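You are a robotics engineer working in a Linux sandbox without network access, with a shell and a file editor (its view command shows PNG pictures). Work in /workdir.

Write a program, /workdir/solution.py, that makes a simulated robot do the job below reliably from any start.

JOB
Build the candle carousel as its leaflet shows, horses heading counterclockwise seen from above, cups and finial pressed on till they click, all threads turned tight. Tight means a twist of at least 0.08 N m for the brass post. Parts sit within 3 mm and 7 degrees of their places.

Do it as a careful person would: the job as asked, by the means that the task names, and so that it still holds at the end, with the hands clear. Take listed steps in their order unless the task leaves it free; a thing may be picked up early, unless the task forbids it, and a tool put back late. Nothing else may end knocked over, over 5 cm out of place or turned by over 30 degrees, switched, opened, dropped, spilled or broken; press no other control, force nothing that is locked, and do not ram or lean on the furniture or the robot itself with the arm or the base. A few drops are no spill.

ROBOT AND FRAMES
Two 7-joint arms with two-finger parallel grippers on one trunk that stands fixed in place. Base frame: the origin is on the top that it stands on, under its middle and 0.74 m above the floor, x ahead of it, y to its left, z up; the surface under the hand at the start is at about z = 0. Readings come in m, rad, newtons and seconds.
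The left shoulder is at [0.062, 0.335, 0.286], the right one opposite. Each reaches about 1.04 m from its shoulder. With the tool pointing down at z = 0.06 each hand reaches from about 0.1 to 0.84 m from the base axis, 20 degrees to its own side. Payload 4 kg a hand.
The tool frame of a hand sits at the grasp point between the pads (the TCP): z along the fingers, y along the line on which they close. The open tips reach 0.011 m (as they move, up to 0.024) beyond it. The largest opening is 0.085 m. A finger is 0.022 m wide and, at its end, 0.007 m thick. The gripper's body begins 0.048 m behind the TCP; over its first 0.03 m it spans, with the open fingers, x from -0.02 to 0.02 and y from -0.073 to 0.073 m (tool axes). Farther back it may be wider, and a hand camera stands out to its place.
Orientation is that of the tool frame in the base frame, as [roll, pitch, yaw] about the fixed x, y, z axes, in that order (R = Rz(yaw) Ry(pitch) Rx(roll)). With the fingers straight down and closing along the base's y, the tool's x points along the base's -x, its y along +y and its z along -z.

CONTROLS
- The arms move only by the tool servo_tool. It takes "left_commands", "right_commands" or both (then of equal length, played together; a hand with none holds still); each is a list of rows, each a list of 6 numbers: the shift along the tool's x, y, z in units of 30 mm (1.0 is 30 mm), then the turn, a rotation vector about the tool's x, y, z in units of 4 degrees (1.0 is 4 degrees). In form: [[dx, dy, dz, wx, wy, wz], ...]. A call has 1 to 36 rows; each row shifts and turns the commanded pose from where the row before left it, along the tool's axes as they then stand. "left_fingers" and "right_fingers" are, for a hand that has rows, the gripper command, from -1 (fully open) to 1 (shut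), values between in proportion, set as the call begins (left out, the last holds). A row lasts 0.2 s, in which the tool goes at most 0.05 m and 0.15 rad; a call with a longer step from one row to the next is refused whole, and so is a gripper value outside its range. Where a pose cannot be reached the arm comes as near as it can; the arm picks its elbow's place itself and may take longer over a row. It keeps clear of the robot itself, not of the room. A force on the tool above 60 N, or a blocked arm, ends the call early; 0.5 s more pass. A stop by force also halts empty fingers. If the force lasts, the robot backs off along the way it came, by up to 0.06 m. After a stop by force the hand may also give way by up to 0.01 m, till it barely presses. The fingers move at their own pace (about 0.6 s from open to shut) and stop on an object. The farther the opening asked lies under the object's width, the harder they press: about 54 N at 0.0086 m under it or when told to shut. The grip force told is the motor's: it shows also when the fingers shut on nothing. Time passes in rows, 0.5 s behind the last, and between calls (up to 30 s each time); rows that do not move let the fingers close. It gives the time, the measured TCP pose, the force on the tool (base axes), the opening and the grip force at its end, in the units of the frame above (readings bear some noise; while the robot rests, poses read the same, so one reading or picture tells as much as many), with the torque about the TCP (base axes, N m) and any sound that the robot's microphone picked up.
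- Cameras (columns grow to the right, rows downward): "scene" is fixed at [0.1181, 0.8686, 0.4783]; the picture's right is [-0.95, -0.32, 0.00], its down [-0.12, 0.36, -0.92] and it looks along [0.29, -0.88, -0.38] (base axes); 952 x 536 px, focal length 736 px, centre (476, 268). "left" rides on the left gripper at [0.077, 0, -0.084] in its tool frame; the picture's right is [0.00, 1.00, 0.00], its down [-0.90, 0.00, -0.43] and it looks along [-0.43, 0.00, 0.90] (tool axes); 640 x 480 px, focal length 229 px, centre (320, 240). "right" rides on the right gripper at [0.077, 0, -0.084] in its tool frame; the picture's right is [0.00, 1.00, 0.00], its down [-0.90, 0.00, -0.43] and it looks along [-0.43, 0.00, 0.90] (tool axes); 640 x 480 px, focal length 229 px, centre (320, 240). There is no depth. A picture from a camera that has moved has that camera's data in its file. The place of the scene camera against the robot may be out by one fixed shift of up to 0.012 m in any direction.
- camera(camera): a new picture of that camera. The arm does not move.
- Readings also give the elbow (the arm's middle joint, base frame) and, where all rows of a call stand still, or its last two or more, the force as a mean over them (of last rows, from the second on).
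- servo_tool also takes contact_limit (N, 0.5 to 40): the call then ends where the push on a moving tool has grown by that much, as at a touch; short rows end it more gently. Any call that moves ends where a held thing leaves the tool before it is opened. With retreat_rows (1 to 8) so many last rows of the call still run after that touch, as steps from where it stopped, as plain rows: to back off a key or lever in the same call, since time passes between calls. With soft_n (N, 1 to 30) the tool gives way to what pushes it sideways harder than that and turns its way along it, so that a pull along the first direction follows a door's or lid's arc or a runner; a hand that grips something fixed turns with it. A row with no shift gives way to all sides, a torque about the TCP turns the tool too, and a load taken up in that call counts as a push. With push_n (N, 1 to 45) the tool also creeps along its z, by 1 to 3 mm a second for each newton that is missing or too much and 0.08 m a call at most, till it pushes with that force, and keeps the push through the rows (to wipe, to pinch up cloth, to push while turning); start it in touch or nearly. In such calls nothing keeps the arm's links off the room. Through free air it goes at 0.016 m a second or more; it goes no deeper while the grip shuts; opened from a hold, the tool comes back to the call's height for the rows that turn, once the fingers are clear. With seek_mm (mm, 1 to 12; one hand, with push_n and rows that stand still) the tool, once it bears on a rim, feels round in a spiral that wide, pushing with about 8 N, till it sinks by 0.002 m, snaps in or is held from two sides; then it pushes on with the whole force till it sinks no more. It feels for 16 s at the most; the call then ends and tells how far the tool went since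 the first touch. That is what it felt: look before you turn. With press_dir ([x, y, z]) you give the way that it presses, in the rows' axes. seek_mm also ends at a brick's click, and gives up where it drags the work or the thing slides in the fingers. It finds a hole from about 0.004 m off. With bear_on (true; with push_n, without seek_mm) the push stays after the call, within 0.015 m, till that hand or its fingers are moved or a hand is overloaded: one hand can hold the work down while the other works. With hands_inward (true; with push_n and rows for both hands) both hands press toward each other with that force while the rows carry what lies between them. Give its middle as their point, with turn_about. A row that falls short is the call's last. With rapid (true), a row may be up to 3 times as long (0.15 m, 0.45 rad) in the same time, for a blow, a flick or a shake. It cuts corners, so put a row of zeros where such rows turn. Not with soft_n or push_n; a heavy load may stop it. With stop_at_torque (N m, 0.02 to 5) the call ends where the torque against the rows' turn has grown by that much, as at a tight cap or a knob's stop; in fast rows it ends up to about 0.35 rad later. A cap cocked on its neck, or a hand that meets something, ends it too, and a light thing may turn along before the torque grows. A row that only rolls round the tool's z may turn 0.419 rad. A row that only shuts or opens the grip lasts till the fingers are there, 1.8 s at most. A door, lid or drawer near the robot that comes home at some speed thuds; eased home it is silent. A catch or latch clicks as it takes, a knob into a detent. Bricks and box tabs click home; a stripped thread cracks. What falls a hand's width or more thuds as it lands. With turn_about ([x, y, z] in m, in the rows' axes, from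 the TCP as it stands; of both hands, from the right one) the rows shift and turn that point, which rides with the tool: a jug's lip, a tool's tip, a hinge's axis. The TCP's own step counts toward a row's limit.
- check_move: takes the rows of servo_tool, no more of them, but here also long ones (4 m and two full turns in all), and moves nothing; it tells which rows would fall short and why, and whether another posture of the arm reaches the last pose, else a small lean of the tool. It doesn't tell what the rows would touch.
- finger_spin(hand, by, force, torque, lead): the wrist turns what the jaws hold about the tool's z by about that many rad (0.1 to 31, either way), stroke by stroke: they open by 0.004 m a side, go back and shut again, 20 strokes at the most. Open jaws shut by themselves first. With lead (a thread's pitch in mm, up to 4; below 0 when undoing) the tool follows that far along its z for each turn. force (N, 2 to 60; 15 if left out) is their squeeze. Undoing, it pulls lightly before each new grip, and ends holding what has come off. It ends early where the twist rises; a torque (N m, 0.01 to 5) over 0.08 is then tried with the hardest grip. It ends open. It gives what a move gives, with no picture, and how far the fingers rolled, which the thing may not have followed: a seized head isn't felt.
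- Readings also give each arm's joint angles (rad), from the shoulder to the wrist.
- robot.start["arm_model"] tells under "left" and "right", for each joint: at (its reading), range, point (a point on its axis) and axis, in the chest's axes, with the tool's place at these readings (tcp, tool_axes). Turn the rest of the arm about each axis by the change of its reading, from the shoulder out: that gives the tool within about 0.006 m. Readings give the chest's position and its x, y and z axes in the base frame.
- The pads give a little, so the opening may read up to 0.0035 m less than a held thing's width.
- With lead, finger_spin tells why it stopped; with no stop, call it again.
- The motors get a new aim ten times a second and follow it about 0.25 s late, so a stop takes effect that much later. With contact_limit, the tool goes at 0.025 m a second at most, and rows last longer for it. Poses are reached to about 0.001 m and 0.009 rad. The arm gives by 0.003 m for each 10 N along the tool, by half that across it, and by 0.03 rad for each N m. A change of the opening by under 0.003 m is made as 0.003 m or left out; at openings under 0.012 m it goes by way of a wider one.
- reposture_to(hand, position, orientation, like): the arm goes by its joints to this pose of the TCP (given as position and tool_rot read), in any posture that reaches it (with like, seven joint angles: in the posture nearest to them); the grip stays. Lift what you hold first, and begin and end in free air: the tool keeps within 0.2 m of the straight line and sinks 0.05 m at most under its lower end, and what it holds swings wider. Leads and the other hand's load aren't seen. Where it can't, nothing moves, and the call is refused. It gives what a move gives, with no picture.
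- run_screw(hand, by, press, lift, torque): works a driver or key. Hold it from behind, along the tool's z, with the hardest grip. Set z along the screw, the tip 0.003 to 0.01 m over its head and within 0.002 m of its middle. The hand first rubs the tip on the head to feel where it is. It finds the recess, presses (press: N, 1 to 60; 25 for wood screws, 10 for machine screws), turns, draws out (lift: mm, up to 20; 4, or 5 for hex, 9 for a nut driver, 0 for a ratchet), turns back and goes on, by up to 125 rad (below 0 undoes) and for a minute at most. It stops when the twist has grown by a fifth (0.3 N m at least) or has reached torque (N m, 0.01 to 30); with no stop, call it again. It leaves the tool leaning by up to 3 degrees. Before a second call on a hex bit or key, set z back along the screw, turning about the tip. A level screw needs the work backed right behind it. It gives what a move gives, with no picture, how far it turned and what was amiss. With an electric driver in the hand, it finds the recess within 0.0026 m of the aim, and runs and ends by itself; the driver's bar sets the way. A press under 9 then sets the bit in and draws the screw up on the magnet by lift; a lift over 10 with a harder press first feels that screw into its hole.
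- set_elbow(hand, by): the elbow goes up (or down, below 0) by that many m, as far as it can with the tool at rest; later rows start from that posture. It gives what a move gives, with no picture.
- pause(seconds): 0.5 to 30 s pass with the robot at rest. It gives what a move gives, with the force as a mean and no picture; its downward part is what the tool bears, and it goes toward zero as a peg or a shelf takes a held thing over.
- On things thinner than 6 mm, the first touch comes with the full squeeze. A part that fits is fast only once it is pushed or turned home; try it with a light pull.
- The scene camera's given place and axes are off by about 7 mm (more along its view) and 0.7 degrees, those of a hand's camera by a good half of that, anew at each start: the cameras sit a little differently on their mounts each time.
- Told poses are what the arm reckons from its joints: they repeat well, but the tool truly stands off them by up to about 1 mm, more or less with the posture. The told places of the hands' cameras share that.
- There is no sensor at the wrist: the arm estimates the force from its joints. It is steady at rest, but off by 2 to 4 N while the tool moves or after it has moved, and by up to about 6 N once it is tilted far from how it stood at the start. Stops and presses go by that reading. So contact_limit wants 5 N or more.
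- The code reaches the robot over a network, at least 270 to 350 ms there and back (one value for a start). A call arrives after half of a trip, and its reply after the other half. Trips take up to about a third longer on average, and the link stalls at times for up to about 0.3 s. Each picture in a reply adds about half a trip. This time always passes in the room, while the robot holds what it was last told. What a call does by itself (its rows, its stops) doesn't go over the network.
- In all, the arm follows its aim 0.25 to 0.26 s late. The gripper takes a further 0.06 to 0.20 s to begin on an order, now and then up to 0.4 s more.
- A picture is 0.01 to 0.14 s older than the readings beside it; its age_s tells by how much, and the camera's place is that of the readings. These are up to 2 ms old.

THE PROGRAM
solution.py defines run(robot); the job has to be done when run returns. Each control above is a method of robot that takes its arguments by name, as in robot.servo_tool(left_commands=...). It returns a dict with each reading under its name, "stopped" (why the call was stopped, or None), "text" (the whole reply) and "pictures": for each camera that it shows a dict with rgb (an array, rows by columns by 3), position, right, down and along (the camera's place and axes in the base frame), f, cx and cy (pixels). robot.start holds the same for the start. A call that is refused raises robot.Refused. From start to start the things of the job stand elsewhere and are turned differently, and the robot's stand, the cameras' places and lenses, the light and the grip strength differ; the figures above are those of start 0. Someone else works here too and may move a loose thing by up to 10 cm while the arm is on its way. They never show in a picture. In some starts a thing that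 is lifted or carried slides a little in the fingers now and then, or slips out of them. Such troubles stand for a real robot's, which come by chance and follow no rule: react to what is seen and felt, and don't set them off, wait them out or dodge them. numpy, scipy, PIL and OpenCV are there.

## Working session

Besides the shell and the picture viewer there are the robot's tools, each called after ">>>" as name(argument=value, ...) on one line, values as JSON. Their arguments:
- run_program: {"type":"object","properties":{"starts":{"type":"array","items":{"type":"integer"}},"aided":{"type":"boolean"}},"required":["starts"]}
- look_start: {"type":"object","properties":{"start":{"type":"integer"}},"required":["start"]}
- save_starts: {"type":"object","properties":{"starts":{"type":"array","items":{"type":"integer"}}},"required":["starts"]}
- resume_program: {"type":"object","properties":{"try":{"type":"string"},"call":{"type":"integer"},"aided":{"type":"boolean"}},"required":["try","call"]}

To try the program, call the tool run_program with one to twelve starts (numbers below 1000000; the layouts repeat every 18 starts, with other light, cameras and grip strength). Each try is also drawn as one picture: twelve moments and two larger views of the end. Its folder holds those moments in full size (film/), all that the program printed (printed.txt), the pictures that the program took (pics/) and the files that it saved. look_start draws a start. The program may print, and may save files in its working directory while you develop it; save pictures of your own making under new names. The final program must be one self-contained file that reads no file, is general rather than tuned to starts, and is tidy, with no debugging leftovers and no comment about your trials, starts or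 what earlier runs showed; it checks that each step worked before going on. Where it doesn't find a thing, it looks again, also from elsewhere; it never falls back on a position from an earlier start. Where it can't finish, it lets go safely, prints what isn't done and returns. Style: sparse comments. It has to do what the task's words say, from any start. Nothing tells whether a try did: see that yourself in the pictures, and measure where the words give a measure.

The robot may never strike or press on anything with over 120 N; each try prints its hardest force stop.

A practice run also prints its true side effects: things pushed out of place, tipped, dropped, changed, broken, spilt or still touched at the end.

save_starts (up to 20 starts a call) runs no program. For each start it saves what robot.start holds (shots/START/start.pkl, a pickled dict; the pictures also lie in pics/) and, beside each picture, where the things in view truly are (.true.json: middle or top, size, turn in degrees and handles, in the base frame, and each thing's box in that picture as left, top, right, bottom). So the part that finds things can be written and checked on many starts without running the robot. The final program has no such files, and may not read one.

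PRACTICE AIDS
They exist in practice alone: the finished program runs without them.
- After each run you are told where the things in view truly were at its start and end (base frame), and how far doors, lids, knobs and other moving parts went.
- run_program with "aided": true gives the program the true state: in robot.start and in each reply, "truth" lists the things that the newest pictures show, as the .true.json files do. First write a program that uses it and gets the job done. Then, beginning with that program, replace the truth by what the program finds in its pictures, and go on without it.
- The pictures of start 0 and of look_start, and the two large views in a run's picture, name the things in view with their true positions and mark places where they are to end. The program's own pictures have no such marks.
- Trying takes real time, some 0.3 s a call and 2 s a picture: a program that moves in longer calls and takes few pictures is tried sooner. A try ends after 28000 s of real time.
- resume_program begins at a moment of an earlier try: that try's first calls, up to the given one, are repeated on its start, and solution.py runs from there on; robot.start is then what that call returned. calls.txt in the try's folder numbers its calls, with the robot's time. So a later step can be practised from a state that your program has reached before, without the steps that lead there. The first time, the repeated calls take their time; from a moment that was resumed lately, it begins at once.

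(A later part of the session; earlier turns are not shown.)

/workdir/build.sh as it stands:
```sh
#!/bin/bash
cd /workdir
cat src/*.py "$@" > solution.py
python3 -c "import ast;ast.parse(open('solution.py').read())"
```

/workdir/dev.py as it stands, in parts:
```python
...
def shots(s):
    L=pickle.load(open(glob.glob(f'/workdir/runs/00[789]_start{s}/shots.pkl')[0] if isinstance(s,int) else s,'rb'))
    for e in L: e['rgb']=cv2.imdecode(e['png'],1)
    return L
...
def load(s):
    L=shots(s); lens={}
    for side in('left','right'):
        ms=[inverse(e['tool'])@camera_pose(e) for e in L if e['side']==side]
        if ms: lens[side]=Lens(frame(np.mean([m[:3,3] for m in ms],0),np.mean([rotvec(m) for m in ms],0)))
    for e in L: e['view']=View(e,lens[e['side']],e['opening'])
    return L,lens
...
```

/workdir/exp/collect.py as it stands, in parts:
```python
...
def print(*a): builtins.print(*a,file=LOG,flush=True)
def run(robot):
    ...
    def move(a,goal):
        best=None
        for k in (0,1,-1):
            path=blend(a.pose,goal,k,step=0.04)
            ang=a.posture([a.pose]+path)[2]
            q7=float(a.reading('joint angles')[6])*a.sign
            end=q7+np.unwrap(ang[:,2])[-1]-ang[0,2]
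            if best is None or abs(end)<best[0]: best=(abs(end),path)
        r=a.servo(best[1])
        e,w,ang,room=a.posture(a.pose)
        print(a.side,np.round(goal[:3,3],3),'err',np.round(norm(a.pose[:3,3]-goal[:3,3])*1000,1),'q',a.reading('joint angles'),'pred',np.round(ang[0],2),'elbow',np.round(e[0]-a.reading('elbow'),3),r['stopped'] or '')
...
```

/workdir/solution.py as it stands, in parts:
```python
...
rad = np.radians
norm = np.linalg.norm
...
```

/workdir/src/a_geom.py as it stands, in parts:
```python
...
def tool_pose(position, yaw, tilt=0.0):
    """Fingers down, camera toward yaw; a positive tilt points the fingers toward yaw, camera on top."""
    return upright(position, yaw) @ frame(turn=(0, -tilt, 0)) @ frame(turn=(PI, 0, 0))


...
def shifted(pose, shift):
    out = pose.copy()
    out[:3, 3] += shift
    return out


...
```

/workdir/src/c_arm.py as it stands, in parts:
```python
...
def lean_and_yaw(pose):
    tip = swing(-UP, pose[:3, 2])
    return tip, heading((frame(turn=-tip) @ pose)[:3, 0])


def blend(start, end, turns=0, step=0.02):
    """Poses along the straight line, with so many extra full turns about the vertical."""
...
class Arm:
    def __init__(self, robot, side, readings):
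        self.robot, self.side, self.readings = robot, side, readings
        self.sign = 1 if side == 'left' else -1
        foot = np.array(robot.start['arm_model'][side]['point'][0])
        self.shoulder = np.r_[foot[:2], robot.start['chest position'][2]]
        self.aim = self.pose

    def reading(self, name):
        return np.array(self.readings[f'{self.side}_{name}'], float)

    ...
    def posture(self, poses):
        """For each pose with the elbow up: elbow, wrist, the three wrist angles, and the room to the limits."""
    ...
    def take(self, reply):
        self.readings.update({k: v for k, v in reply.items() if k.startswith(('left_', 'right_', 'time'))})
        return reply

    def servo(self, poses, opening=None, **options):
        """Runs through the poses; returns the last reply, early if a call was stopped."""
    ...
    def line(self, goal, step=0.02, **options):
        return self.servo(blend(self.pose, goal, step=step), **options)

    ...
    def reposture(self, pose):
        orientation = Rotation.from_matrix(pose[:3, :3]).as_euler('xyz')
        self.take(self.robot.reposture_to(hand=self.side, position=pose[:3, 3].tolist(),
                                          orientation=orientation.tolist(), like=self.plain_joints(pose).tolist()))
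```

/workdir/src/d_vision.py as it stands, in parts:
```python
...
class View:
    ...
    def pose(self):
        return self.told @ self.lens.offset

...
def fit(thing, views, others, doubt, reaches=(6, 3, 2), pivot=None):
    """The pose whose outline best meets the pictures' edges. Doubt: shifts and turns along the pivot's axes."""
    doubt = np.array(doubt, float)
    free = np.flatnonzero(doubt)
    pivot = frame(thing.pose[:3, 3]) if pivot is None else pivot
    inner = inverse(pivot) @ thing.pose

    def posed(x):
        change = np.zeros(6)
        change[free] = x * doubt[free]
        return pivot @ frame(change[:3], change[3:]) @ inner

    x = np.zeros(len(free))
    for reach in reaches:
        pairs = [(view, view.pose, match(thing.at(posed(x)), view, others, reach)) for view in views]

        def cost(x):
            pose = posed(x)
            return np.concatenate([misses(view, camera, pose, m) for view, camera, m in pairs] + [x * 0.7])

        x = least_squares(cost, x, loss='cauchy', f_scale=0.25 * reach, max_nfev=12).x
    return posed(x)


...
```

```bash
cd /workdir && ls shots/0 shots/0/pics start0 start0/pics runs && python3 -c "
import json,glob
for f in sorted(glob.glob('shots/0/pics/*.true.json'))[:1]:
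    d=json.load(open(f)); 
    print(f,type(d))
    for t in (d if isinstance(d,list) else d.get('things',d)): print(t)
" | cut -c1-260; python3 -c "
import pickle
T=pickle.load(open('/workdir/truth.pkl','rb'))
for t in T[0]: print({k:v for k,v in t.items() if k!='box'})
"
```

```text
runs:
002_start0
003_start0
004_start0
005_start0
006_start0
007_start0
008_start1
008_start10
008_start11
008_start12
008_start2
008_start3
008_start4
008_start5
008_start6
008_start7
008_start8
008_start9
009_start13
009_start14
009_start15
009_start16
009_start17

shots/0:
pics
start.pkl

shots/0/pics:
000_left.json
000_left.png
000_left.true.json
000_right.json
000_right.png
000_right.true.json
000_scene.json
000_scene.png
000_scene.true.json

start0:
pics

start0/pics:
000_left.json
000_left.png
000_right.json
000_right.png
000_scene.json
000_scene.png
shots/0/pics/000_left.true.json <class 'dict'>
{'name': 'carousel base', 'centre': [0.333, -0.03, 0.016], 'size': [0.212, 0.212, 0.032], 'yaw': -90.0, 'tilt': 0, 'foot_top_z': [0.0, 0.032], 'box': [182, 86, 311, 221]}
{'name': 'carousel turntable', 'centre': [0.392, 0.383, 0.067], 'size': [0.112, 0.112, 0.134], 'yaw': -85.0, 'tilt': 0, 'foot_top_z': [0.0, 0.134], 'box': [447, 161, 548, 224]}
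{'name': 'carousel horse', 'centre': [0.115, 0.107, 0.029], 'size': [0.046, 0.014, 0.057], 'yaw': -131.0, 'tilt': 0, 'foot_top_z': [0.0, 0.057]}
{'name': 'carousel horse', 'centre': [0.259, 0.245, 0.029], 'size': [0.046, 0.014, 0.057], 'yaw': 148.0, 'tilt': 0, 'foot_top_z': [0.0, 0.057], 'box': [405, 90, 442, 126]}
{'name': 'carousel horse', 'centre': [0.174, 0.248, 0.029], 'size': [0.046, 0.014, 0.057], 'yaw': -86.0, 'tilt': 0, 'foot_top_z': [0.0, 0.057], 'box': [416, 23, 457, 51]}
{'name': 'striped canopy', 'centre': [0.387, 0.197, 0.021], 'size': [0.116, 0.116, 0.042], 'yaw': 53.0, 'tilt': 0, 'foot_top_z': [0.0, 0.042], 'box': [346, 157, 410, 222]}
{'name': 'wooden fan', 'centre': [0.433, -0.255, 0.013], 'size': [0.168, 0.168, 0.026], 'yaw': -80.0, 'tilt': 0, 'foot_top_z': [0.0, 0.026], 'box': [87, 171, 183, 256]}
{'name': 'short red candle', 'centre': [0.262, 0.138, 0.027], 'size': [0.014, 0.014, 0.053], 'yaw': 148.0, 'tilt': 0, 'foot_top_z': [0.0, 0.053], 'box': [344, 105, 357, 118]}
{'name': 'short red candle', 'centre': [0.478, 0.018, 0.027], 'size': [0.014, 0.014, 0.053], 'yaw': -32.0, 'tilt': 0, 'foot_top_z': [0.0, 0.053], 'box': [276, 233, 287, 251]}
{'name': 'short red candle', 'centre': [0.196, -0.068, 0.027], 'size': [0.014, 0.014, 0.053], 'yaw': -175.0, 'tilt': 0, 'foot_top_z': [0.0, 0.053], 'box': [191, 47, 217, 69]}
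{'name': 'short red candle', 'centre': [0.159, -0.06, 0.027], 'size': [0.014, 0.014, 0.053], 'yaw': 72.0, 'tilt': 0, 'foot_top_z': [0.0, 0.053], 'box': [190, 9, 217, 38]}
{'name': 'brass post', 'centre': [0.502, 0.236, 0.086], 'size': [0.029, 0.029, 0.172], 'yaw': 25.0, 'tilt': 0, 'foot_top_z': [0.0, 0.172], 'box': [383, 240, 426, 297]}
{'name': 'yellow finial', 'centre': [0.496, -0.045, 0.012], 'size': [0.024, 0.024, 0.04], 'yaw': 75.0, 'tilt': 88, 'foot_top_z': [-0.001, 0.025], 'box': [242, 240, 263, 254]}
{'name': 'candle cup', 'centre': [0.135, -0.005, 0.013], 'size': [0.034, 0.034, 0.026], 'yaw': 162.0, 'tilt': 0, 'foot_top_z': [0.0, 0.026], 'box': [235, 0, 260, 24]}
{'name': 'candle cup', 'centre': [0.164, -0.183, 0.013], 'size': [0.034, 0.034, 0.026], 'yaw': -58.0, 'tilt': 0, 'foot_top_z': [0.0, 0.026], 'box': [103, 18, 137, 50]}
{'name': 'candle cup', 'centre': [0.206, -0.272, 0.013], 'size': [0.034, 0.034, 0.026], 'yaw': -134.0, 'tilt': 0, 'foot_top_z': [0.0, 0.026], 'box': [52, 58, 88, 86]}
{'name': 'carousel base', 'centre': [0.333, -0.03, 0.016], 'size': [0.212, 0.212, 0.032], 'yaw': -90.0, 'tilt': 0, 'foot_top_z': [0.0, 0.032]}
{'name': 'carousel turntable', 'centre': [0.392, 0.383, 0.067], 'size': [0.112, 0.112, 0.134], 'yaw': -85.0, 'tilt': 0, 'foot_top_z': [0.0, 0.134]}
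{'name': 'carousel horse', 'centre': [0.115, 0.107, 0.029], 'size': [0.046, 0.014, 0.057], 'yaw': -131.0, 'tilt': 0, 'foot_top_z': [0.0, 0.057]}
{'name': 'carousel horse', 'centre': [0.259, 0.245, 0.029], 'size': [0.046, 0.014, 0.057], 'yaw': 148.0, 'tilt': 0, 'foot_top_z': [0.0, 0.057]}
{'name': 'carousel horse', 'centre': [0.174, 0.248, 0.029], 'size': [0.046, 0.014, 0.057], 'yaw': -86.0, 'tilt': 0, 'foot_top_z': [0.0, 0.057]}
{'name': 'striped canopy', 'centre': [0.387, 0.197, 0.021], 'size': [0.116, 0.116, 0.042], 'yaw': 53.0, 'tilt': 0, 'foot_top_z': [0.0, 0.042]}
{'name': 'wooden fan', 'centre': [0.433, -0.255, 0.013], 'size': [0.168, 0.168, 0.026], 'yaw': -80.0, 'tilt': 0, 'foot_top_z': [0.0, 0.026]}
{'name': 'short red candle', 'centre': [0.262, 0.138, 0.027], 'size': [0.014, 0.014, 0.053], 'yaw': 148.0, 'tilt': 0, 'foot_top_z': [0.0, 0.053]}
{'name': 'short red candle', 'centre': [0.478, 0.018, 0.027], 'size': [0.014, 0.014, 0.053], 'yaw': -32.0, 'tilt': 0, 'foot_top_z': [0.0, 0.053]}
{'name': 'short red candle', 'centre': [0.196, -0.068, 0.027], 'size': [0.014, 0.014, 0.053], 'yaw': -175.0, 'tilt': 0, 'foot_top_z': [0.0, 0.053]}
{'name': 'short red candle', 'centre': [0.159, -0.06, 0.027], 'size': [0.014, 0.014, 0.053], 'yaw': 72.0, 'tilt': 0, 'foot_top_z': [0.0, 0.053]}
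{'name': 'brass post', 'centre': [0.502, 0.236, 0.086], 'size': [0.029, 0.029, 0.172], 'yaw': 25.0, 'tilt': 0, 'foot_top_z': [0.0, 0.172]}
{'name': 'yellow finial', 'centre': [0.496, -0.045, 0.012], 'size': [0.024, 0.024, 0.04], 'yaw': 75.0, 'tilt': 88, 'foot_top_z': [-0.001, 0.025]}
{'name': 'candle cup', 'centre': [0.135, -0.005, 0.013], 'size': [0.034, 0.034, 0.026], 'yaw': 162.0, 'tilt': 0, 'foot_top_z': [0.0, 0.026]}
{'name': 'candle cup', 'centre': [0.164, -0.183, 0.013], 'size': [0.034, 0.034, 0.026], 'yaw': -58.0, 'tilt': 0, 'foot_top_z': [0.0, 0.026]}
{'name': 'candle cup', 'centre': [0.206, -0.272, 0.013], 'size': [0.034, 0.034, 0.026], 'yaw': -134.0, 'tilt': 0, 'foot_top_z': [0.0, 0.026]}
```

View /workdir/start0/pics/000_scene.png

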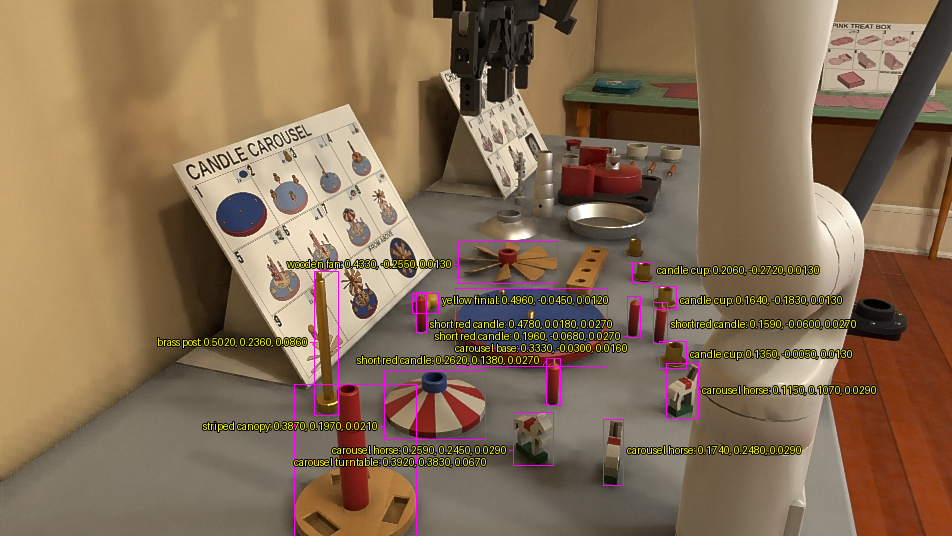

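```bash
cd /workdir && ls runs/002_start0/pics runs/003_start0/pics runs/005_start0/pics runs/004_start0/pics | grep -v json | tr '\n' ' '; ls pics v exp; cat runs/003_start0/calls.txt | head -5; cat montage.py
```

```text
runs/002_start0/pics: 000_left.png 000_right.png 000_scene.png 002_right.png 005_left.png 007_left.png 009_left.png 012_left.png 014_left.png 017_left.png  runs/003_start0/pics: 000_left.png 000_right.png 000_scene.png 003_left.png 006_left.png 008_left.png 011_left.png 018_left.png 023_left.png 028_left.png 034_left.png 039_left.png 044_left.png 049_left.png 054_left.png 060_right.png 065_right.png 070_right.png 075_right.png  runs/004_start0/pics: 000_left.png 000_right.png 000_scene.png 007_right.png 008_left.png 012_right.png 013_left.png 017_right.png 018_left.png 022_right.png 023_left.png 026_right.png 027_left.png 031_right.png 032_left.png  runs/005_start0/pics: 000_left.png 000_right.png 000_scene.png 009_left.png 012_left.png 017_right.png 018_left.png 020_right.png 023_right.png 035_left.png 039_left.png 043_right.png 044_left.png 046_right.png 058_left.png 062_left.png 066_right.png 067_left.png 069_right.png 072_right.png 084_left.png 087_left.png 091_right.png 092_left.png 094_right.png 097_right.png 107_left.png 111_left.png 114_right.png 115_left.png 118_right.png 120_right.png 130_left.png 134_left.png 137_right.png 138_left.png 141_right.png 143_right.png 153_left.png 157_left.png 160_right.png 161_left.png 163_right.png exp:
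collect.py

pics:

v:
a.png
b.png
1 1.9 s servo_tool
2 4.7 s servo_tool
3 5.0 s camera
4 6.6 s servo_tool
5 7.0 s camera
import cv2, numpy as np, sys
def mont(files,out,cols,scale=1.0):
    ims=[cv2.imread(f) for f in files]
    ims=[cv2.resize(i,None,fx=scale,fy=scale,interpolation=cv2.INTER_AREA if scale<1 else cv2.INTER_CUBIC) for i in ims]
    h=max(i.shape[0] for i in ims); w=max(i.shape[1] for i in ims)
    rows=(len(ims)+cols-1)//cols
    M=np.zeros((rows*h,cols*w,3),np.uint8)
    for k,i in enumerate(ims):
        r,c=divmod(k,cols); M[r*h:r*h+i.shape[0],c*w:c*w+i.shape[1]]=i
    cv2.imwrite(out,M)
if __name__=='__main__':
    mont(sys.argv[4:],sys.argv[1],int(sys.argv[2]),float(sys.argv[3]))
```

```bash
cd /workdir && python3 montage.py v/a.png 3 0.9 runs/003_start0/pics/{003,006,008,011}_left.png runs/002_start0/pics/{007,009}_left.png
```

```text
(no output)
```

View /workdir/v/a.png

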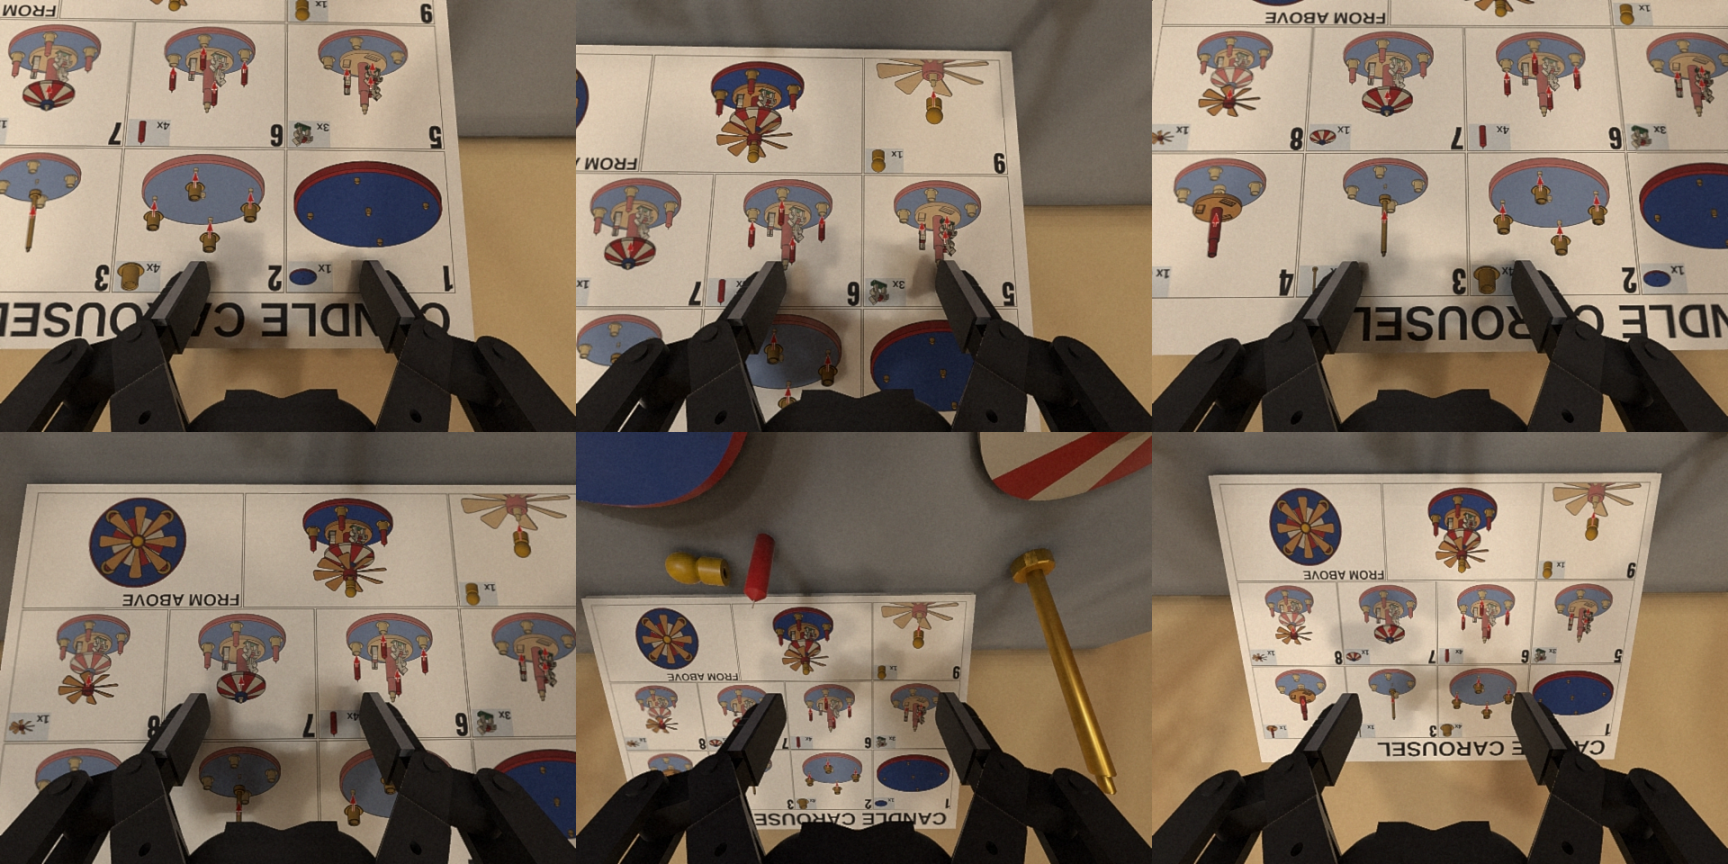

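```bash
cd /workdir && python3 - <<'E'
import cv2,numpy as np
fs=['018_left','023_left','028_left','034_left','039_left','044_left','049_left','054_left','060_right','065_right','070_right','075_right']
ims=[cv2.imread(f'runs/003_start0/pics/{f}.png')[40:340,140:500] for f in fs]
ims=[cv2.resize((255*(i/255.)**0.75).astype(np.uint8),None,fx=1.25,fy=1.25,interpolation=cv2.INTER_CUBIC) for i in ims]
cv2.imwrite('v/a.png',np.vstack([np.hstack(ims[i:i+4]) for i in (0,4,8)]))
E
```

```text
(no output)
```

View /workdir/v/a.png

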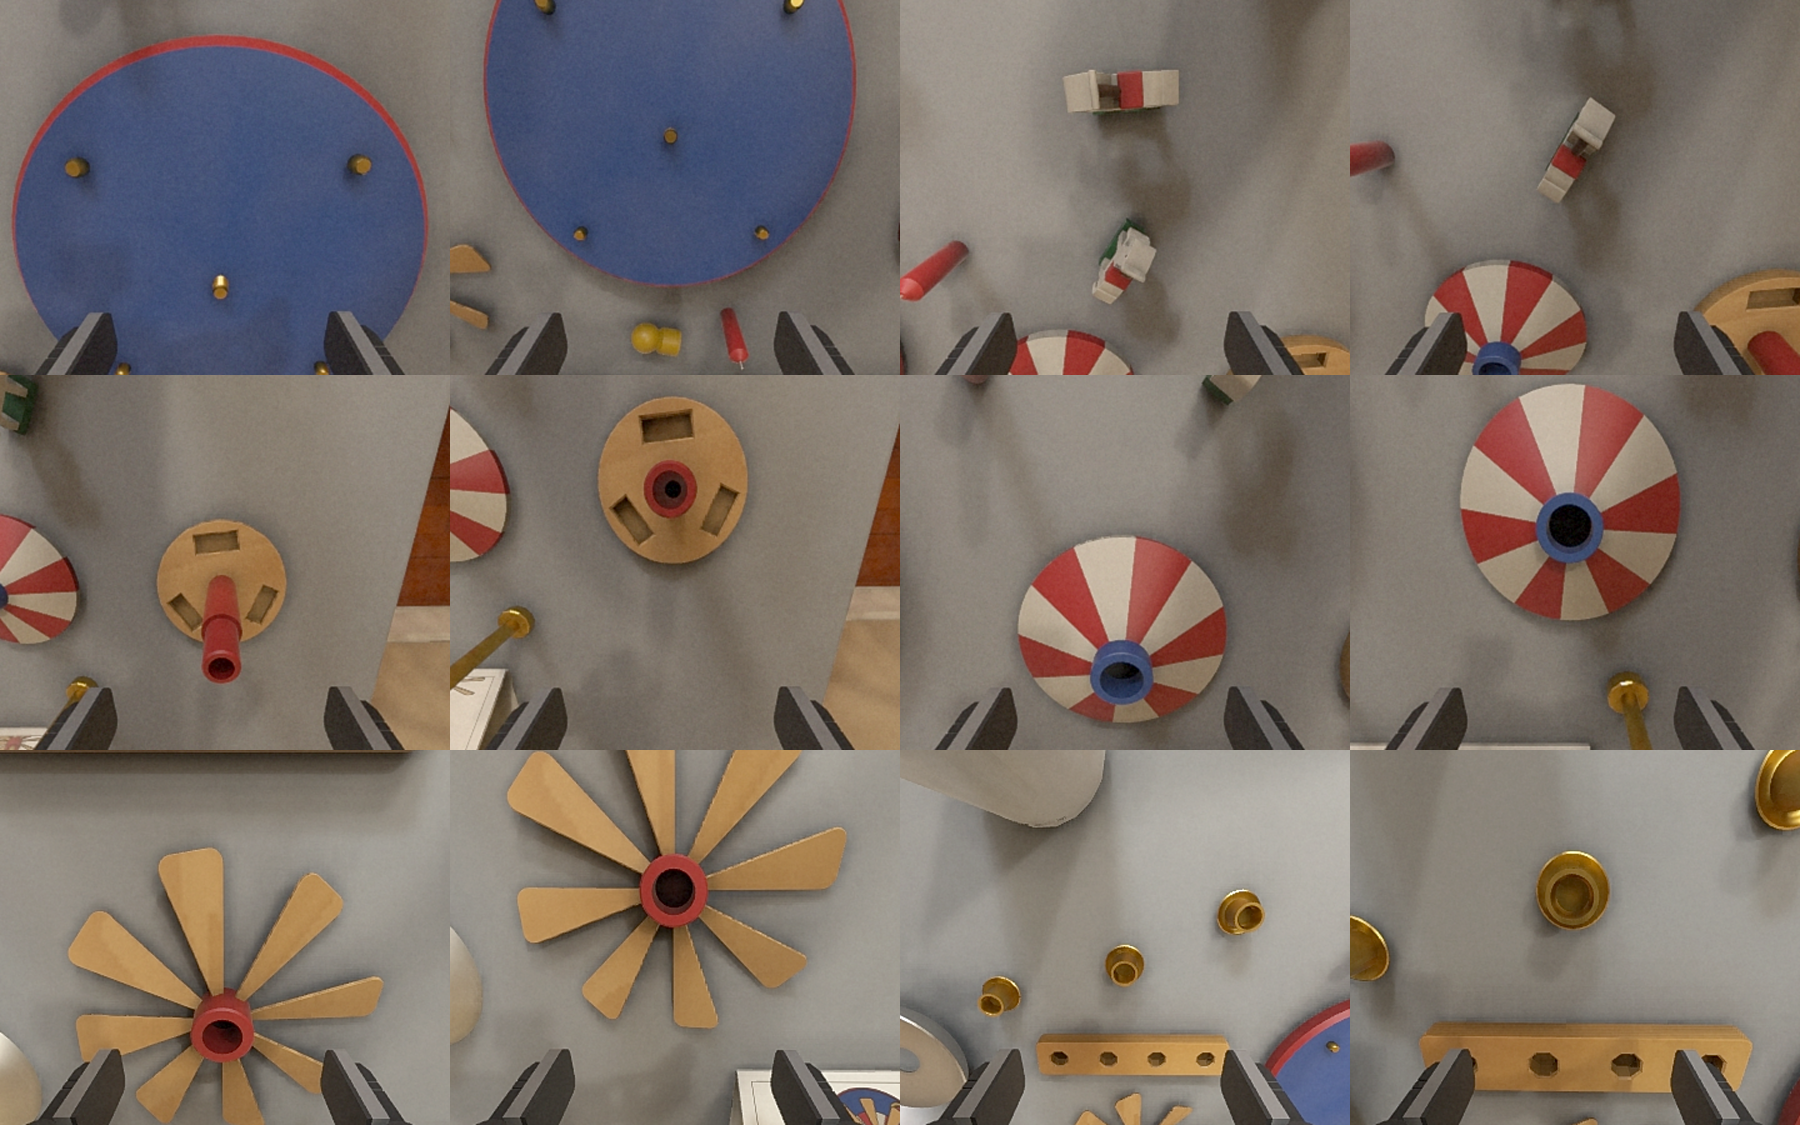

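```bash
cd /workdir && cat > exp/common.py <<'E'

import pickle,builtins,re
LOG=open('log.txt','w')
np.set_printoptions(suppress=True,linewidth=200)
def print(*a): builtins.print(*a,file=LOG,flush=True)
class X:
    def __init__(s,robot):
        s.robot=robot; s.rd=dict(robot.start); 
        if 'arm_model' not in robot.start: robot.start.update({k:v for k,v in pickle.load(open('/workdir/shots/0/start.pkl','rb')).items() if k=='arm_model'})
        s.L,s.R=[Arm(robot,k,s.rd) for k in('left','right')]; s.shots=[]
    def park(s,a,first=False):
        a.line(shifted(a.pose,(0,0,0.36-a.pose[2,3])),step=0.04)
        a.reposture(tool_pose((0.3,0.6*a.sign,0.36),rad(45)*a.sign))
    def move(s,a,goal,step=0.04,**o):
        best=None
        for k in (0,1,-1):
            path=blend(a.pose,goal,k,step=step)
            ang=a.posture([a.pose]+path)[2]
            q7=float(a.reading('joint angles')[6])*a.sign
            end=q7+np.unwrap(ang[:,2])[-1]-ang[0,2]
            if best is None or abs(end)<best[0]: best=(abs(end),path)
        r=a.servo(best[1],**o)
        if r['stopped'] or norm(a.pose[:3,3]-goal[:3,3])>0.003: print('MOVE',np.round(goal[:3,3],3),np.round(a.pose[:3,3],3),r['stopped'])
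        return r
    def over(s,a,goal,z=0.26):
        if a.pose[2,3]<z-0.005: a.line(shifted(a.pose,(0,0,z-a.pose[2,3])))
        s.move(a,shifted(goal,(0,0,z-goal[2,3])))
    def exact(s,a,goal):
        a.servo(blend(a.pose,goal,step=0.02)+[goal])
        for i in range(2):
            if norm(a.pose[:3,3]-goal[:3,3])<0.0004: break
            a.line(shifted(a.pose,goal[:3,3]-a.pose[:3,3]))
    def pick(s,a,goal,w,pre=0.03):
        s.over(a,goal); a.servo(blend(a.pose,shifted(goal,(0,0,0.03)),step=0.03),opening=w+pre); s.exact(a,goal)
        r=a.servo([a.pose]*3,opening=w-0.009); s.say(a,r,'grip')
    def say(s,a,r,tag,full=False):
        print(tag,'t=%.1f'%r['time'],'p',np.round(a.pose[:3,3]*1000,1),'lean',np.round(np.degrees(lean_and_yaw(a.pose)[0][:2]),2),'F',a.reading('ft_force'),'M',a.reading('moment'),'w',a.opening,a.reading('grip_force'),'stop',r['stopped'],
              {k:v for k,v in r.items() if not k.startswith(('left_','right_','chest')) and k not in('time','text','stopped','pictures','truth')})
        if full: print('   TEXT',[l for l in r['text'].split('\n') if not l.startswith(('left_','right_','chest','time'))])
    def shot(s,a,tag='',show=()):
        r=s.robot.camera(camera=a.side); p=r['pictures'][a.side]
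        s.shots.append(dict(side=a.side,tag=tag,tool=a.pose,opening=a.opening,truth=r.get('truth'),**{k:v for k,v in p.items() if k!='rgb'},png=cv2.imencode('.png',p['rgb'])[1]))
        pickle.dump(s.shots,open('shots.pkl','wb'))
        for t in r.get('truth') or []:
            if any(n in t['name'] for n in show): print('    truth',t['name'],t['centre'],t['foot_top_z'],'yaw',t['yaw'],'tilt',t['tilt'])
E
cat > exp/cups.py <<'E'

def run(robot):
    x=X(robot); L,R=x.L,x.R
    x.park(R); x.park(L)
    B=np.array([0.333,-0.03]); 
    cups=[(0.164,-0.183),(0.206,-0.272),(0.135,-0.005)]
    studs=[B+0.0601*np.array(v) for v in((1,1),(1,-1),(-1,-1))]
    for i,(c,s) in enumerate(zip(cups,studs)):
        x.pick(L,tool_pose((*c,0.033),0),0.021)
        x.over(L,tool_pose((*s,0.1),0),0.12)
        off=[(0,0),(0.002,0),(0,0.003)][i]
        x.exact(L,tool_pose((*(s+off),0.033+0.036),0)); x.shot(L,'cup above')
        r=L.line(tool_pose((*(s+off),0.033+0.012),0),step=0.003,contact_limit=6); x.say(L,r,'touch',True)
        x.shot(L,'cup touch',['cup','base'])
        if i==0:
            for f in (10,20,30,40):
                r=L.servo([L.pose]*5,push_n=f); x.say(L,r,f'push{f}',True)
        else:
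            r=L.servo([L.pose]*5,push_n=35,seek_mm=4); x.say(L,r,'seek',True)
        x.shot(L,'cup pushed',['cup','base'])
        r=L.line(shifted(L.pose,(0,0,0.002)),step=0.001); x.say(L,r,'ease')
        r=L.servo([L.pose]*3,opening=0.04); x.say(L,r,'open')
        L.line(shifted(L.pose,(0,0,0.04))); x.shot(L,'cup done',['cup','base'])
E
./build.sh exp/common.py exp/cups.py
```

```text
(no output)
```

>>> run_program(starts=[0], aided=true)

```text
start 0: the program ran to its end; ended at 129 s after 67 calls; force stops 0; side effects: none; picture: runs/010_start0/film.png
truly, at the start (base frame, m): carousel base middle [0.333, -0.03, 0.016], turned -90.0 degrees; carousel turntable middle [0.392, 0.383, 0.067], turned -85.0 degrees; carousel horse middle [0.115, 0.107, 0.029], turned -131.0 degrees; carousel horse middle [0.259, 0.245, 0.029], turned 148.0 degrees; carousel horse middle [0.174, 0.248, 0.029], turned -86.0 degrees; striped canopy middle [0.387, 0.197, 0.021], turned 53.0 degrees; wooden fan middle [0.433, -0.255, 0.013], turned -80.0 degrees; short red candle middle [0.262, 0.138, 0.027], turned 148.0 degrees; short red candle middle [0.478, 0.018, 0.027], turned -32.0 degrees; short red candle middle [0.196, -0.068, 0.027], turned -175.0 degrees; short red candle middle [0.159, -0.06, 0.027], turned 72.0 degrees; brass post middle [0.502, 0.236, 0.086], turned 25.0 degrees; yellow finial middle [0.496, -0.045, 0.012], turned 75.0 degrees; candle cup middle [0.135, -0.005, 0.013], turned 162.0 degrees; candle cup middle [0.164, -0.183, 0.013], turned -58.0 degrees; candle cup middle [0.206, -0.272, 0.013], turned -134.0 degrees
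truly, at the end (base frame, m): carousel base middle [0.334, -0.031, 0.016], turned -90.0 degrees; carousel turntable middle [0.392, 0.383, 0.067], turned -85.0 degrees; carousel horse middle [0.115, 0.107, 0.029], turned -131.0 degrees; carousel horse middle [0.259, 0.245, 0.029], turned 148.0 degrees; carousel horse middle [0.174, 0.248, 0.029], turned -86.0 degrees; striped canopy middle [0.387, 0.197, 0.021], turned 53.0 degrees; wooden fan middle [0.433, -0.255, 0.013], turned -80.0 degrees; short red candle middle [0.262, 0.138, 0.027], turned 148.0 degrees; short red candle middle [0.478, 0.018, 0.027], turned -32.0 degrees; short red candle middle [0.196, -0.068, 0.027], turned -175.0 degrees; short red candle middle [0.159, -0.06, 0.027], turned 72.0 degrees; brass post middle [0.502, 0.236, 0.086], turned 25.0 degrees; yellow finial middle [0.496, -0.045, 0.012], turned 75.0 degrees; candle cup middle [0.274, -0.09, 0.036], turned 164.0 degrees; candle cup middle [0.208, -0.151, 0.013], turned -56.0 degrees; candle cup middle [0.393, -0.091, 0.035], turned -135.0 degrees
```

```bash
cd /workdir && cut -c1-420 runs/010_start0/log.txt
```

```text
grip t=32.3 p [ 163.7 -182.4   33. ] lean [ 0.09 -0.  ] F [-0.4 -1.8  1.4] M [ 0.39  0.2  -0.34] w 0.0126 0.1 stop None {"left joints allow a turn about the tool's z of": [4.189, 0.0]}
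touch t=45.1 p [393.2  30.5  46.3] lean [-0.02  0.11] F [-0.5 -0.6  1.2] M [ 0.31  0.2  -0.11] w 0.0126 0.1 stop stopped in row 9 (left hand): the force on the tool changed by as much as was asked; the commanded pose now lies on the row's line, as far along as the tool got {"left joints allow a turn about the tool's z of": [3.665, -3.316], 'stopped in row 9 (left hand)': "the force on the tool changed by as much as w
   TEXT ["left joints allow a turn about the tool's z of: [3.665, -3.316]", "stopped in row 9 (left hand): the force on the tool changed by as much as was asked; the commanded pose now lies on the row's line, as far along as the tool got"]
    truth carousel base [0.333, -0.03, 0.016] [0.0, 0.032] yaw -90.0 tilt 0
    truth candle cup [0.135, -0.005, 0.013] [0.0, 0.026] yaw 162.0 tilt 0
    truth candle cup [0.208, -0.151, 0.013] [0.0, 0.026] yaw -56.0 tilt 0
    truth candle cup [0.206, -0.272, 0.013] [0.0, 0.026] yaw -134.0 tilt 0
push10 t=47.5 p [393.2  30.4  46.1] lean [-0.02  0.11] F [-2.7  0.8 10.2] M [ 0.44  0.19 -0.07] w 0.0126 0.3 stop None {"left joints allow a turn about the tool's z of": [3.665, -3.316]}
   TEXT ["left joints allow a turn about the tool's z of: [3.665, -3.316]"]
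push20 t=49.4 p [393.3  30.4  46.1] lean [-0.09  0.  ] F [-4.6  1.3 20.7] M [ 0.5   0.27 -0.05] w 0.0126 0.1 stop None {"left joints allow a turn about the tool's z of": [3.665, -3.316]}
   TEXT ["left joints allow a turn about the tool's z of: [3.665, -3.316]"]
push30 t=51.2 p [393.6  30.5  45.9] lean [-0.26  0.29] F [-6.8  3.  31.3] M [ 0.48  0.47 -0.07] w 0.0129 1.9 stop None {"left joints allow a turn about the tool's z of": [3.665, -3.316]}
   TEXT ["left joints allow a turn about the tool's z of: [3.665, -3.316]"]
push40 t=53.0 p [394.1  30.1  45.7] lean [-0.49  0.11] F [-7.   4.1 41.4] M [ 0.35  0.82 -0.33] w 0.0107 4.2 stop None {"left joints allow a turn about the tool's z of": [3.665, -3.316]}
   TEXT ["left joints allow a turn about the tool's z of: [3.665, -3.316]"]
    truth carousel base [0.333, -0.03, 0.017] [-0.001, 0.035] yaw -90.0 tilt 1
    truth candle cup [0.135, -0.005, 0.013] [0.0, 0.026] yaw 162.0 tilt 0
    truth candle cup [0.208, -0.151, 0.013] [0.0, 0.026] yaw -56.0 tilt 0
    truth candle cup [0.206, -0.272, 0.013] [0.0, 0.026] yaw -134.0 tilt 0
ease t=55.0 p [393.8  29.4  46.2] lean [-0.43  0.29] F [-2.3 -0.8  5.4] M [ 0.37  0.08 -0.43] w 0.0104 0.3 stop stopped in row 2 (left hand): the held thing left the tool; the commanded pose is now the measured one {"left joints allow a turn about the tool's z of": [3.665, -3.316], 'stopped in row 2 (left hand)': 'the held thing left the tool; the commanded pose is now the measured one'}
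open t=57.2 p [393.7  29.5  46.2] lean [-0.43  0.23] F [-0.8 -1.1  0.3] M [ 0.3   0.13 -0.44] w 0.04 0.0 stop None {"left joints allow a turn about the tool's z of": [3.665, -3.316]}
    truth carousel base [0.333, -0.03, 0.016] [0.0, 0.032] yaw -90.0 tilt 0
    truth candle cup [0.135, -0.005, 0.013] [0.0, 0.026] yaw 162.0 tilt 0
    truth candle cup [0.208, -0.151, 0.013] [0.0, 0.026] yaw -56.0 tilt 0
    truth candle cup [0.206, -0.272, 0.013] [0.0, 0.026] yaw -134.0 tilt 0
grip t=73.7 p [ 206.5 -272.4   33. ] lean [0.02 0.11] F [-0.3 -1.6  1.5] M [ 0.34  0.1  -0.13] w 0.0204 42.1 stop None {"left joints allow a turn about the tool's z of": [4.189, -2.269]}
touch t=83.9 p [394.5 -89.2  61.5] lean [-0.03  0.11] F [ 0.7 -1.   1.6] M [0.33 0.32 0.  ] w 0.0204 42.9 stop stopped in row 5 (left hand): the force on the tool changed by as much as was asked; the commanded pose now lies on the row's line, as far along as the tool got {"left joints allow a turn about the tool's z of": [3.84, -2.967], 'stopped in row 5 (left hand)': "the force on the tool changed by as much as was 
   TEXT ["left joints allow a turn about the tool's z of: [3.84, -2.967]", "stopped in row 5 (left hand): the force on the tool changed by as much as was asked; the commanded pose now lies on the row's line, as far along as the tool got"]
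    truth carousel base [0.333, -0.03, 0.016] [0.0, 0.032] yaw -90.0 tilt 0
    truth candle cup [0.135, -0.005, 0.013] [0.0, 0.026] yaw 162.0 tilt 0
    truth candle cup [0.208, -0.151, 0.013] [0.0, 0.026] yaw -56.0 tilt 0
    truth candle cup [0.394, -0.089, 0.042] [0.029, 0.055] yaw -135.0 tilt 0
seek t=88.4 p [393.3 -89.3  54.1] lean [0.21 0.23] F [-2.6  0.2  3.6] M [ 0.17  0.33 -0.13] w 0.0204 41.7 stop stopped in row 5 (left hand): it sank and bears again, or is held from two sides; the commanded pose is now the measured one {"left joints allow a turn about the tool's z of": [3.84, -2.967], 'the left tool went since the first touch': [-0.0012, 0.0002, -0.0074], 'heard': 'snap', 'stopped in row 5 (left hand
   TEXT ["left joints allow a turn about the tool's z of: [3.84, -2.967]", 'the left tool went since the first touch: [-0.0012, 0.0002, -0.0074]', 'heard: snap', 'stopped in row 5 (left hand): it sank and bears again, or is held from two sides; the commanded pose is now the measured one']
    truth carousel base [0.333, -0.03, 0.016] [0.0, 0.032] yaw -90.0 tilt 0
    truth candle cup [0.135, -0.005, 0.013] [0.0, 0.026] yaw 162.0 tilt 0
    truth candle cup [0.208, -0.151, 0.013] [0.0, 0.026] yaw -56.0 tilt 0
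    truth candle cup [0.393, -0.089, 0.035] [0.022, 0.048] yaw -135.0 tilt 0
ease t=90.4 p [393.6 -90.   54.1] lean [0.09 0.17] F [-1.  -0.5 -1.8] M [ 0.12  0.43 -0.14] w 0.0204 42.0 stop None {"left joints allow a turn about the tool's z of": [3.84, -2.967]}
open t=92.2 p [393.7 -89.6  56.1] lean [0.26 0.23] F [ 0.2 -1.1  0.3] M [ 0.3   0.31 -0.05] w 0.0403 0.0 stop None {"left joints allow a turn about the tool's z of": [3.84, -2.967]}
    truth carousel base [0.334, -0.031, 0.016] [0.0, 0.032] yaw -90.0 tilt 0
    truth candle cup [0.135, -0.005, 0.013] [0.0, 0.026] yaw 162.0 tilt 0
    truth candle cup [0.208, -0.151, 0.013] [0.0, 0.026] yaw -56.0 tilt 0
    truth candle cup [0.393, -0.091, 0.035] [0.022, 0.048] yaw -135.0 tilt 0
grip t=105.5 p [135.   -5.2  33. ] lean [-0.09 -0.  ] F [-0.6 -0.6  0.6] M [0.23 0.02 0.01] w 0.0204 47.7 stop None {"left joints allow a turn about the tool's z of": [4.189, -0.873]}
touch t=115.9 p [273.3 -86.8  62.5] lean [0.09 0.11] F [-0.8  0.2  1.9] M [ 0.14 -0.05 -0.09] w 0.0204 47.4 stop stopped in row 4 (left hand): the force on the tool changed by as much as was asked; the commanded pose now lies on the row's line, as far along as the tool got {"left joints allow a turn about the tool's z of": [4.014, -2.793], 'stopped in row 4 (left hand)': "the force on the tool changed by as much as w
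   TEXT ["left joints allow a turn about the tool's z of: [4.014, -2.793]", "stopped in row 4 (left hand): the force on the tool changed by as much as was asked; the commanded pose now lies on the row's line, as far along as the tool got"]
    truth carousel base [0.334, -0.031, 0.016] [0.0, 0.032] yaw -90.0 tilt 0
    truth candle cup [0.274, -0.087, 0.043] [0.029, 0.056] yaw 162.0 tilt 0
    truth candle cup [0.208, -0.151, 0.013] [0.0, 0.026] yaw -56.0 tilt 0
    truth candle cup [0.393, -0.091, 0.035] [0.022, 0.048] yaw -135.0 tilt 0
seek t=122.5 p [273.7 -90.5  55.7] lean [-0.09 -0.23] F [-1.3  0.   2. ] M [ 0.33  0.12 -0.21] w 0.0204 47.0 stop stopped in row 5 (left hand): it sank and bears again, or is held from two sides; the commanded pose is now the measured one {"left joints allow a turn about the tool's z of": [4.014, -2.793], 'the left tool went since the first touch': [0.0005, -0.0035, -0.0067], 'stopped in row 5 (left hand)': 'it sank 
   TEXT ["left joints allow a turn about the tool's z of: [4.014, -2.793]", 'the left tool went since the first touch: [0.0005, -0.0035, -0.0067]', 'stopped in row 5 (left hand): it sank and bears again, or is held from two sides; the commanded pose is now the measured one']
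    truth carousel base [0.334, -0.031, 0.016] [0.0, 0.032] yaw -90.0 tilt 0
    truth candle cup [0.274, -0.09, 0.036] [0.023, 0.049] yaw 163.0 tilt 0
    truth candle cup [0.208, -0.151, 0.013] [0.0, 0.026] yaw -56.0 tilt 0
    truth candle cup [0.393, -0.091, 0.035] [0.022, 0.048] yaw -135.0 tilt 0
ease t=124.8 p [273.8 -90.3  57.6] lean [-0.09 -0.29] F [-0.6 -0.8 -0.7] M [ 0.4   0.04 -0.29] w 0.0204 47.7 stop None {"left joints allow a turn about the tool's z of": [4.014, -2.793]}
open t=126.5 p [273.8 -90.3  57.5] lean [-0.09 -0.29] F [-0.4 -1.1 -0.4] M [ 0.4   0.03 -0.29] w 0.0403 0.0 stop None {"left joints allow a turn about the tool's z of": [4.014, -2.793]}
    truth carousel base [0.334, -0.031, 0.016] [0.0, 0.032] yaw -90.0 tilt 0
    truth candle cup [0.274, -0.09, 0.036] [0.023, 0.049] yaw 164.0 tilt 0
    truth candle cup [0.208, -0.151, 0.013] [0.0, 0.026] yaw -56.0 tilt 0
    truth candle cup [0.393, -0.091, 0.035] [0.022, 0.048] yaw -135.0 tilt 0
```

```bash
cd /workdir
cat >> exp/common.py <<'E'
    def find(s,a,name,near,z=0.2,yaw=0):
        s.over(a,tool_pose((*near,z),yaw),max(z,0.26)); a.line(tool_pose((*near,z),yaw))
        s.shot(a,'find '+name); T=[t for t in s.shots[-1]['truth'] if name in t['name']]
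        return min(T,key=lambda t:norm(np.array(t['centre'][:2])-near))
E
cat > exp/post.py <<'E'

def run(robot):
    x=X(robot); L,R=x.L,x.R
    x.park(R); x.park(L)
    B=np.array([0.333,-0.03]); 
    t=x.find(L,'post',(0.502,0.236),0.26); c=t['centre'][:2]; print(c)
    x.pick(L,tool_pose((*c,0.137),0),0.012)
    x.shot(L,'post gripped',['post'])
    x.over(L,tool_pose((*B,0.1),0),0.3); x.shot(L,'post carried',['post'])
    x.exact(L,tool_pose((*(B+(0.0015,0)),0.137+0.038),0)); x.shot(L,'post above',['post'])
    r=L.line(tool_pose((*(B+(0.0015,0)),0.137+0.018),0),step=0.003,contact_limit=6); x.say(L,r,'touch')
    x.shot(L,'post touch',['post','base'])
    r=L.servo([L.pose]*3,push_n=10,seek_mm=4); x.say(L,r,'seek',True)
    x.shot(L,'post seek',['post','base'])
    for i in range(4):
        r=L.take(robot.finger_spin(hand='left',by=6.3,force=20,torque=0.12,lead=1.0)); x.say(L,r,'spin',True)
        x.shot(L,'post spin',['post','base'])
    L.servo([L.pose]*3,opening=0.04); L.line(shifted(L.pose,(0,0,0.1))); x.shot(L,'post done',['post','base'])
E
./build.sh exp/common.py exp/post.py
```

```text
(no output)
```

>>> run_program(starts=[0], aided=true)

```text
start 0: the program ran to its end; ended at 175 s after 35 calls; force stops 0; side effects: none; picture: runs/011_start0/film.png
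truly, at the start (base frame, m): carousel base middle [0.333, -0.03, 0.016], turned -90.0 degrees; carousel turntable middle [0.392, 0.383, 0.067], turned -85.0 degrees; carousel horse middle [0.115, 0.107, 0.029], turned -131.0 degrees; carousel horse middle [0.259, 0.245, 0.029], turned 148.0 degrees; carousel horse middle [0.174, 0.248, 0.029], turned -86.0 degrees; striped canopy middle [0.387, 0.197, 0.021], turned 53.0 degrees; wooden fan middle [0.433, -0.255, 0.013], turned -80.0 degrees; short red candle middle [0.262, 0.138, 0.027], turned 148.0 degrees; short red candle middle [0.478, 0.018, 0.027], turned -32.0 degrees; short red candle middle [0.196, -0.068, 0.027], turned -175.0 degrees; short red candle middle [0.159, -0.06, 0.027], turned 72.0 degrees; brass post middle [0.502, 0.236, 0.086], turned 25.0 degrees; yellow finial middle [0.496, -0.045, 0.012], turned 75.0 degrees; candle cup middle [0.135, -0.005, 0.013], turned 162.0 degrees; candle cup middle [0.164, -0.183, 0.013], turned -58.0 degrees; candle cup middle [0.206, -0.272, 0.013], turned -134.0 degrees
truly, at the end (base frame, m): carousel base middle [0.348, -0.037, 0.016], turned -92.0 degrees; carousel turntable middle [0.392, 0.383, 0.067], turned -85.0 degrees; carousel horse middle [0.115, 0.107, 0.029], turned -131.0 degrees; carousel horse middle [0.259, 0.245, 0.029], turned 148.0 degrees; carousel horse middle [0.174, 0.248, 0.029], turned -86.0 degrees; striped canopy middle [0.387, 0.197, 0.021], turned 53.0 degrees; wooden fan middle [0.433, -0.255, 0.013], turned -80.0 degrees; short red candle middle [0.262, 0.138, 0.027], turned 148.0 degrees; short red candle middle [0.478, 0.018, 0.027], turned -32.0 degrees; short red candle middle [0.196, -0.068, 0.027], turned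 -175.0 degrees; short red candle middle [0.159, -0.06, 0.027], turned 72.0 degrees; brass post middle [0.348, -0.037, 0.108], turned 25.0 degrees; yellow finial middle [0.496, -0.045, 0.012], turned 75.0 degrees; candle cup middle [0.135, -0.005, 0.013], turned 162.0 degrees; candle cup middle [0.164, -0.183, 0.013], turned -58.0 degrees; candle cup middle [0.206, -0.272, 0.013], turned -134.0 degrees
```

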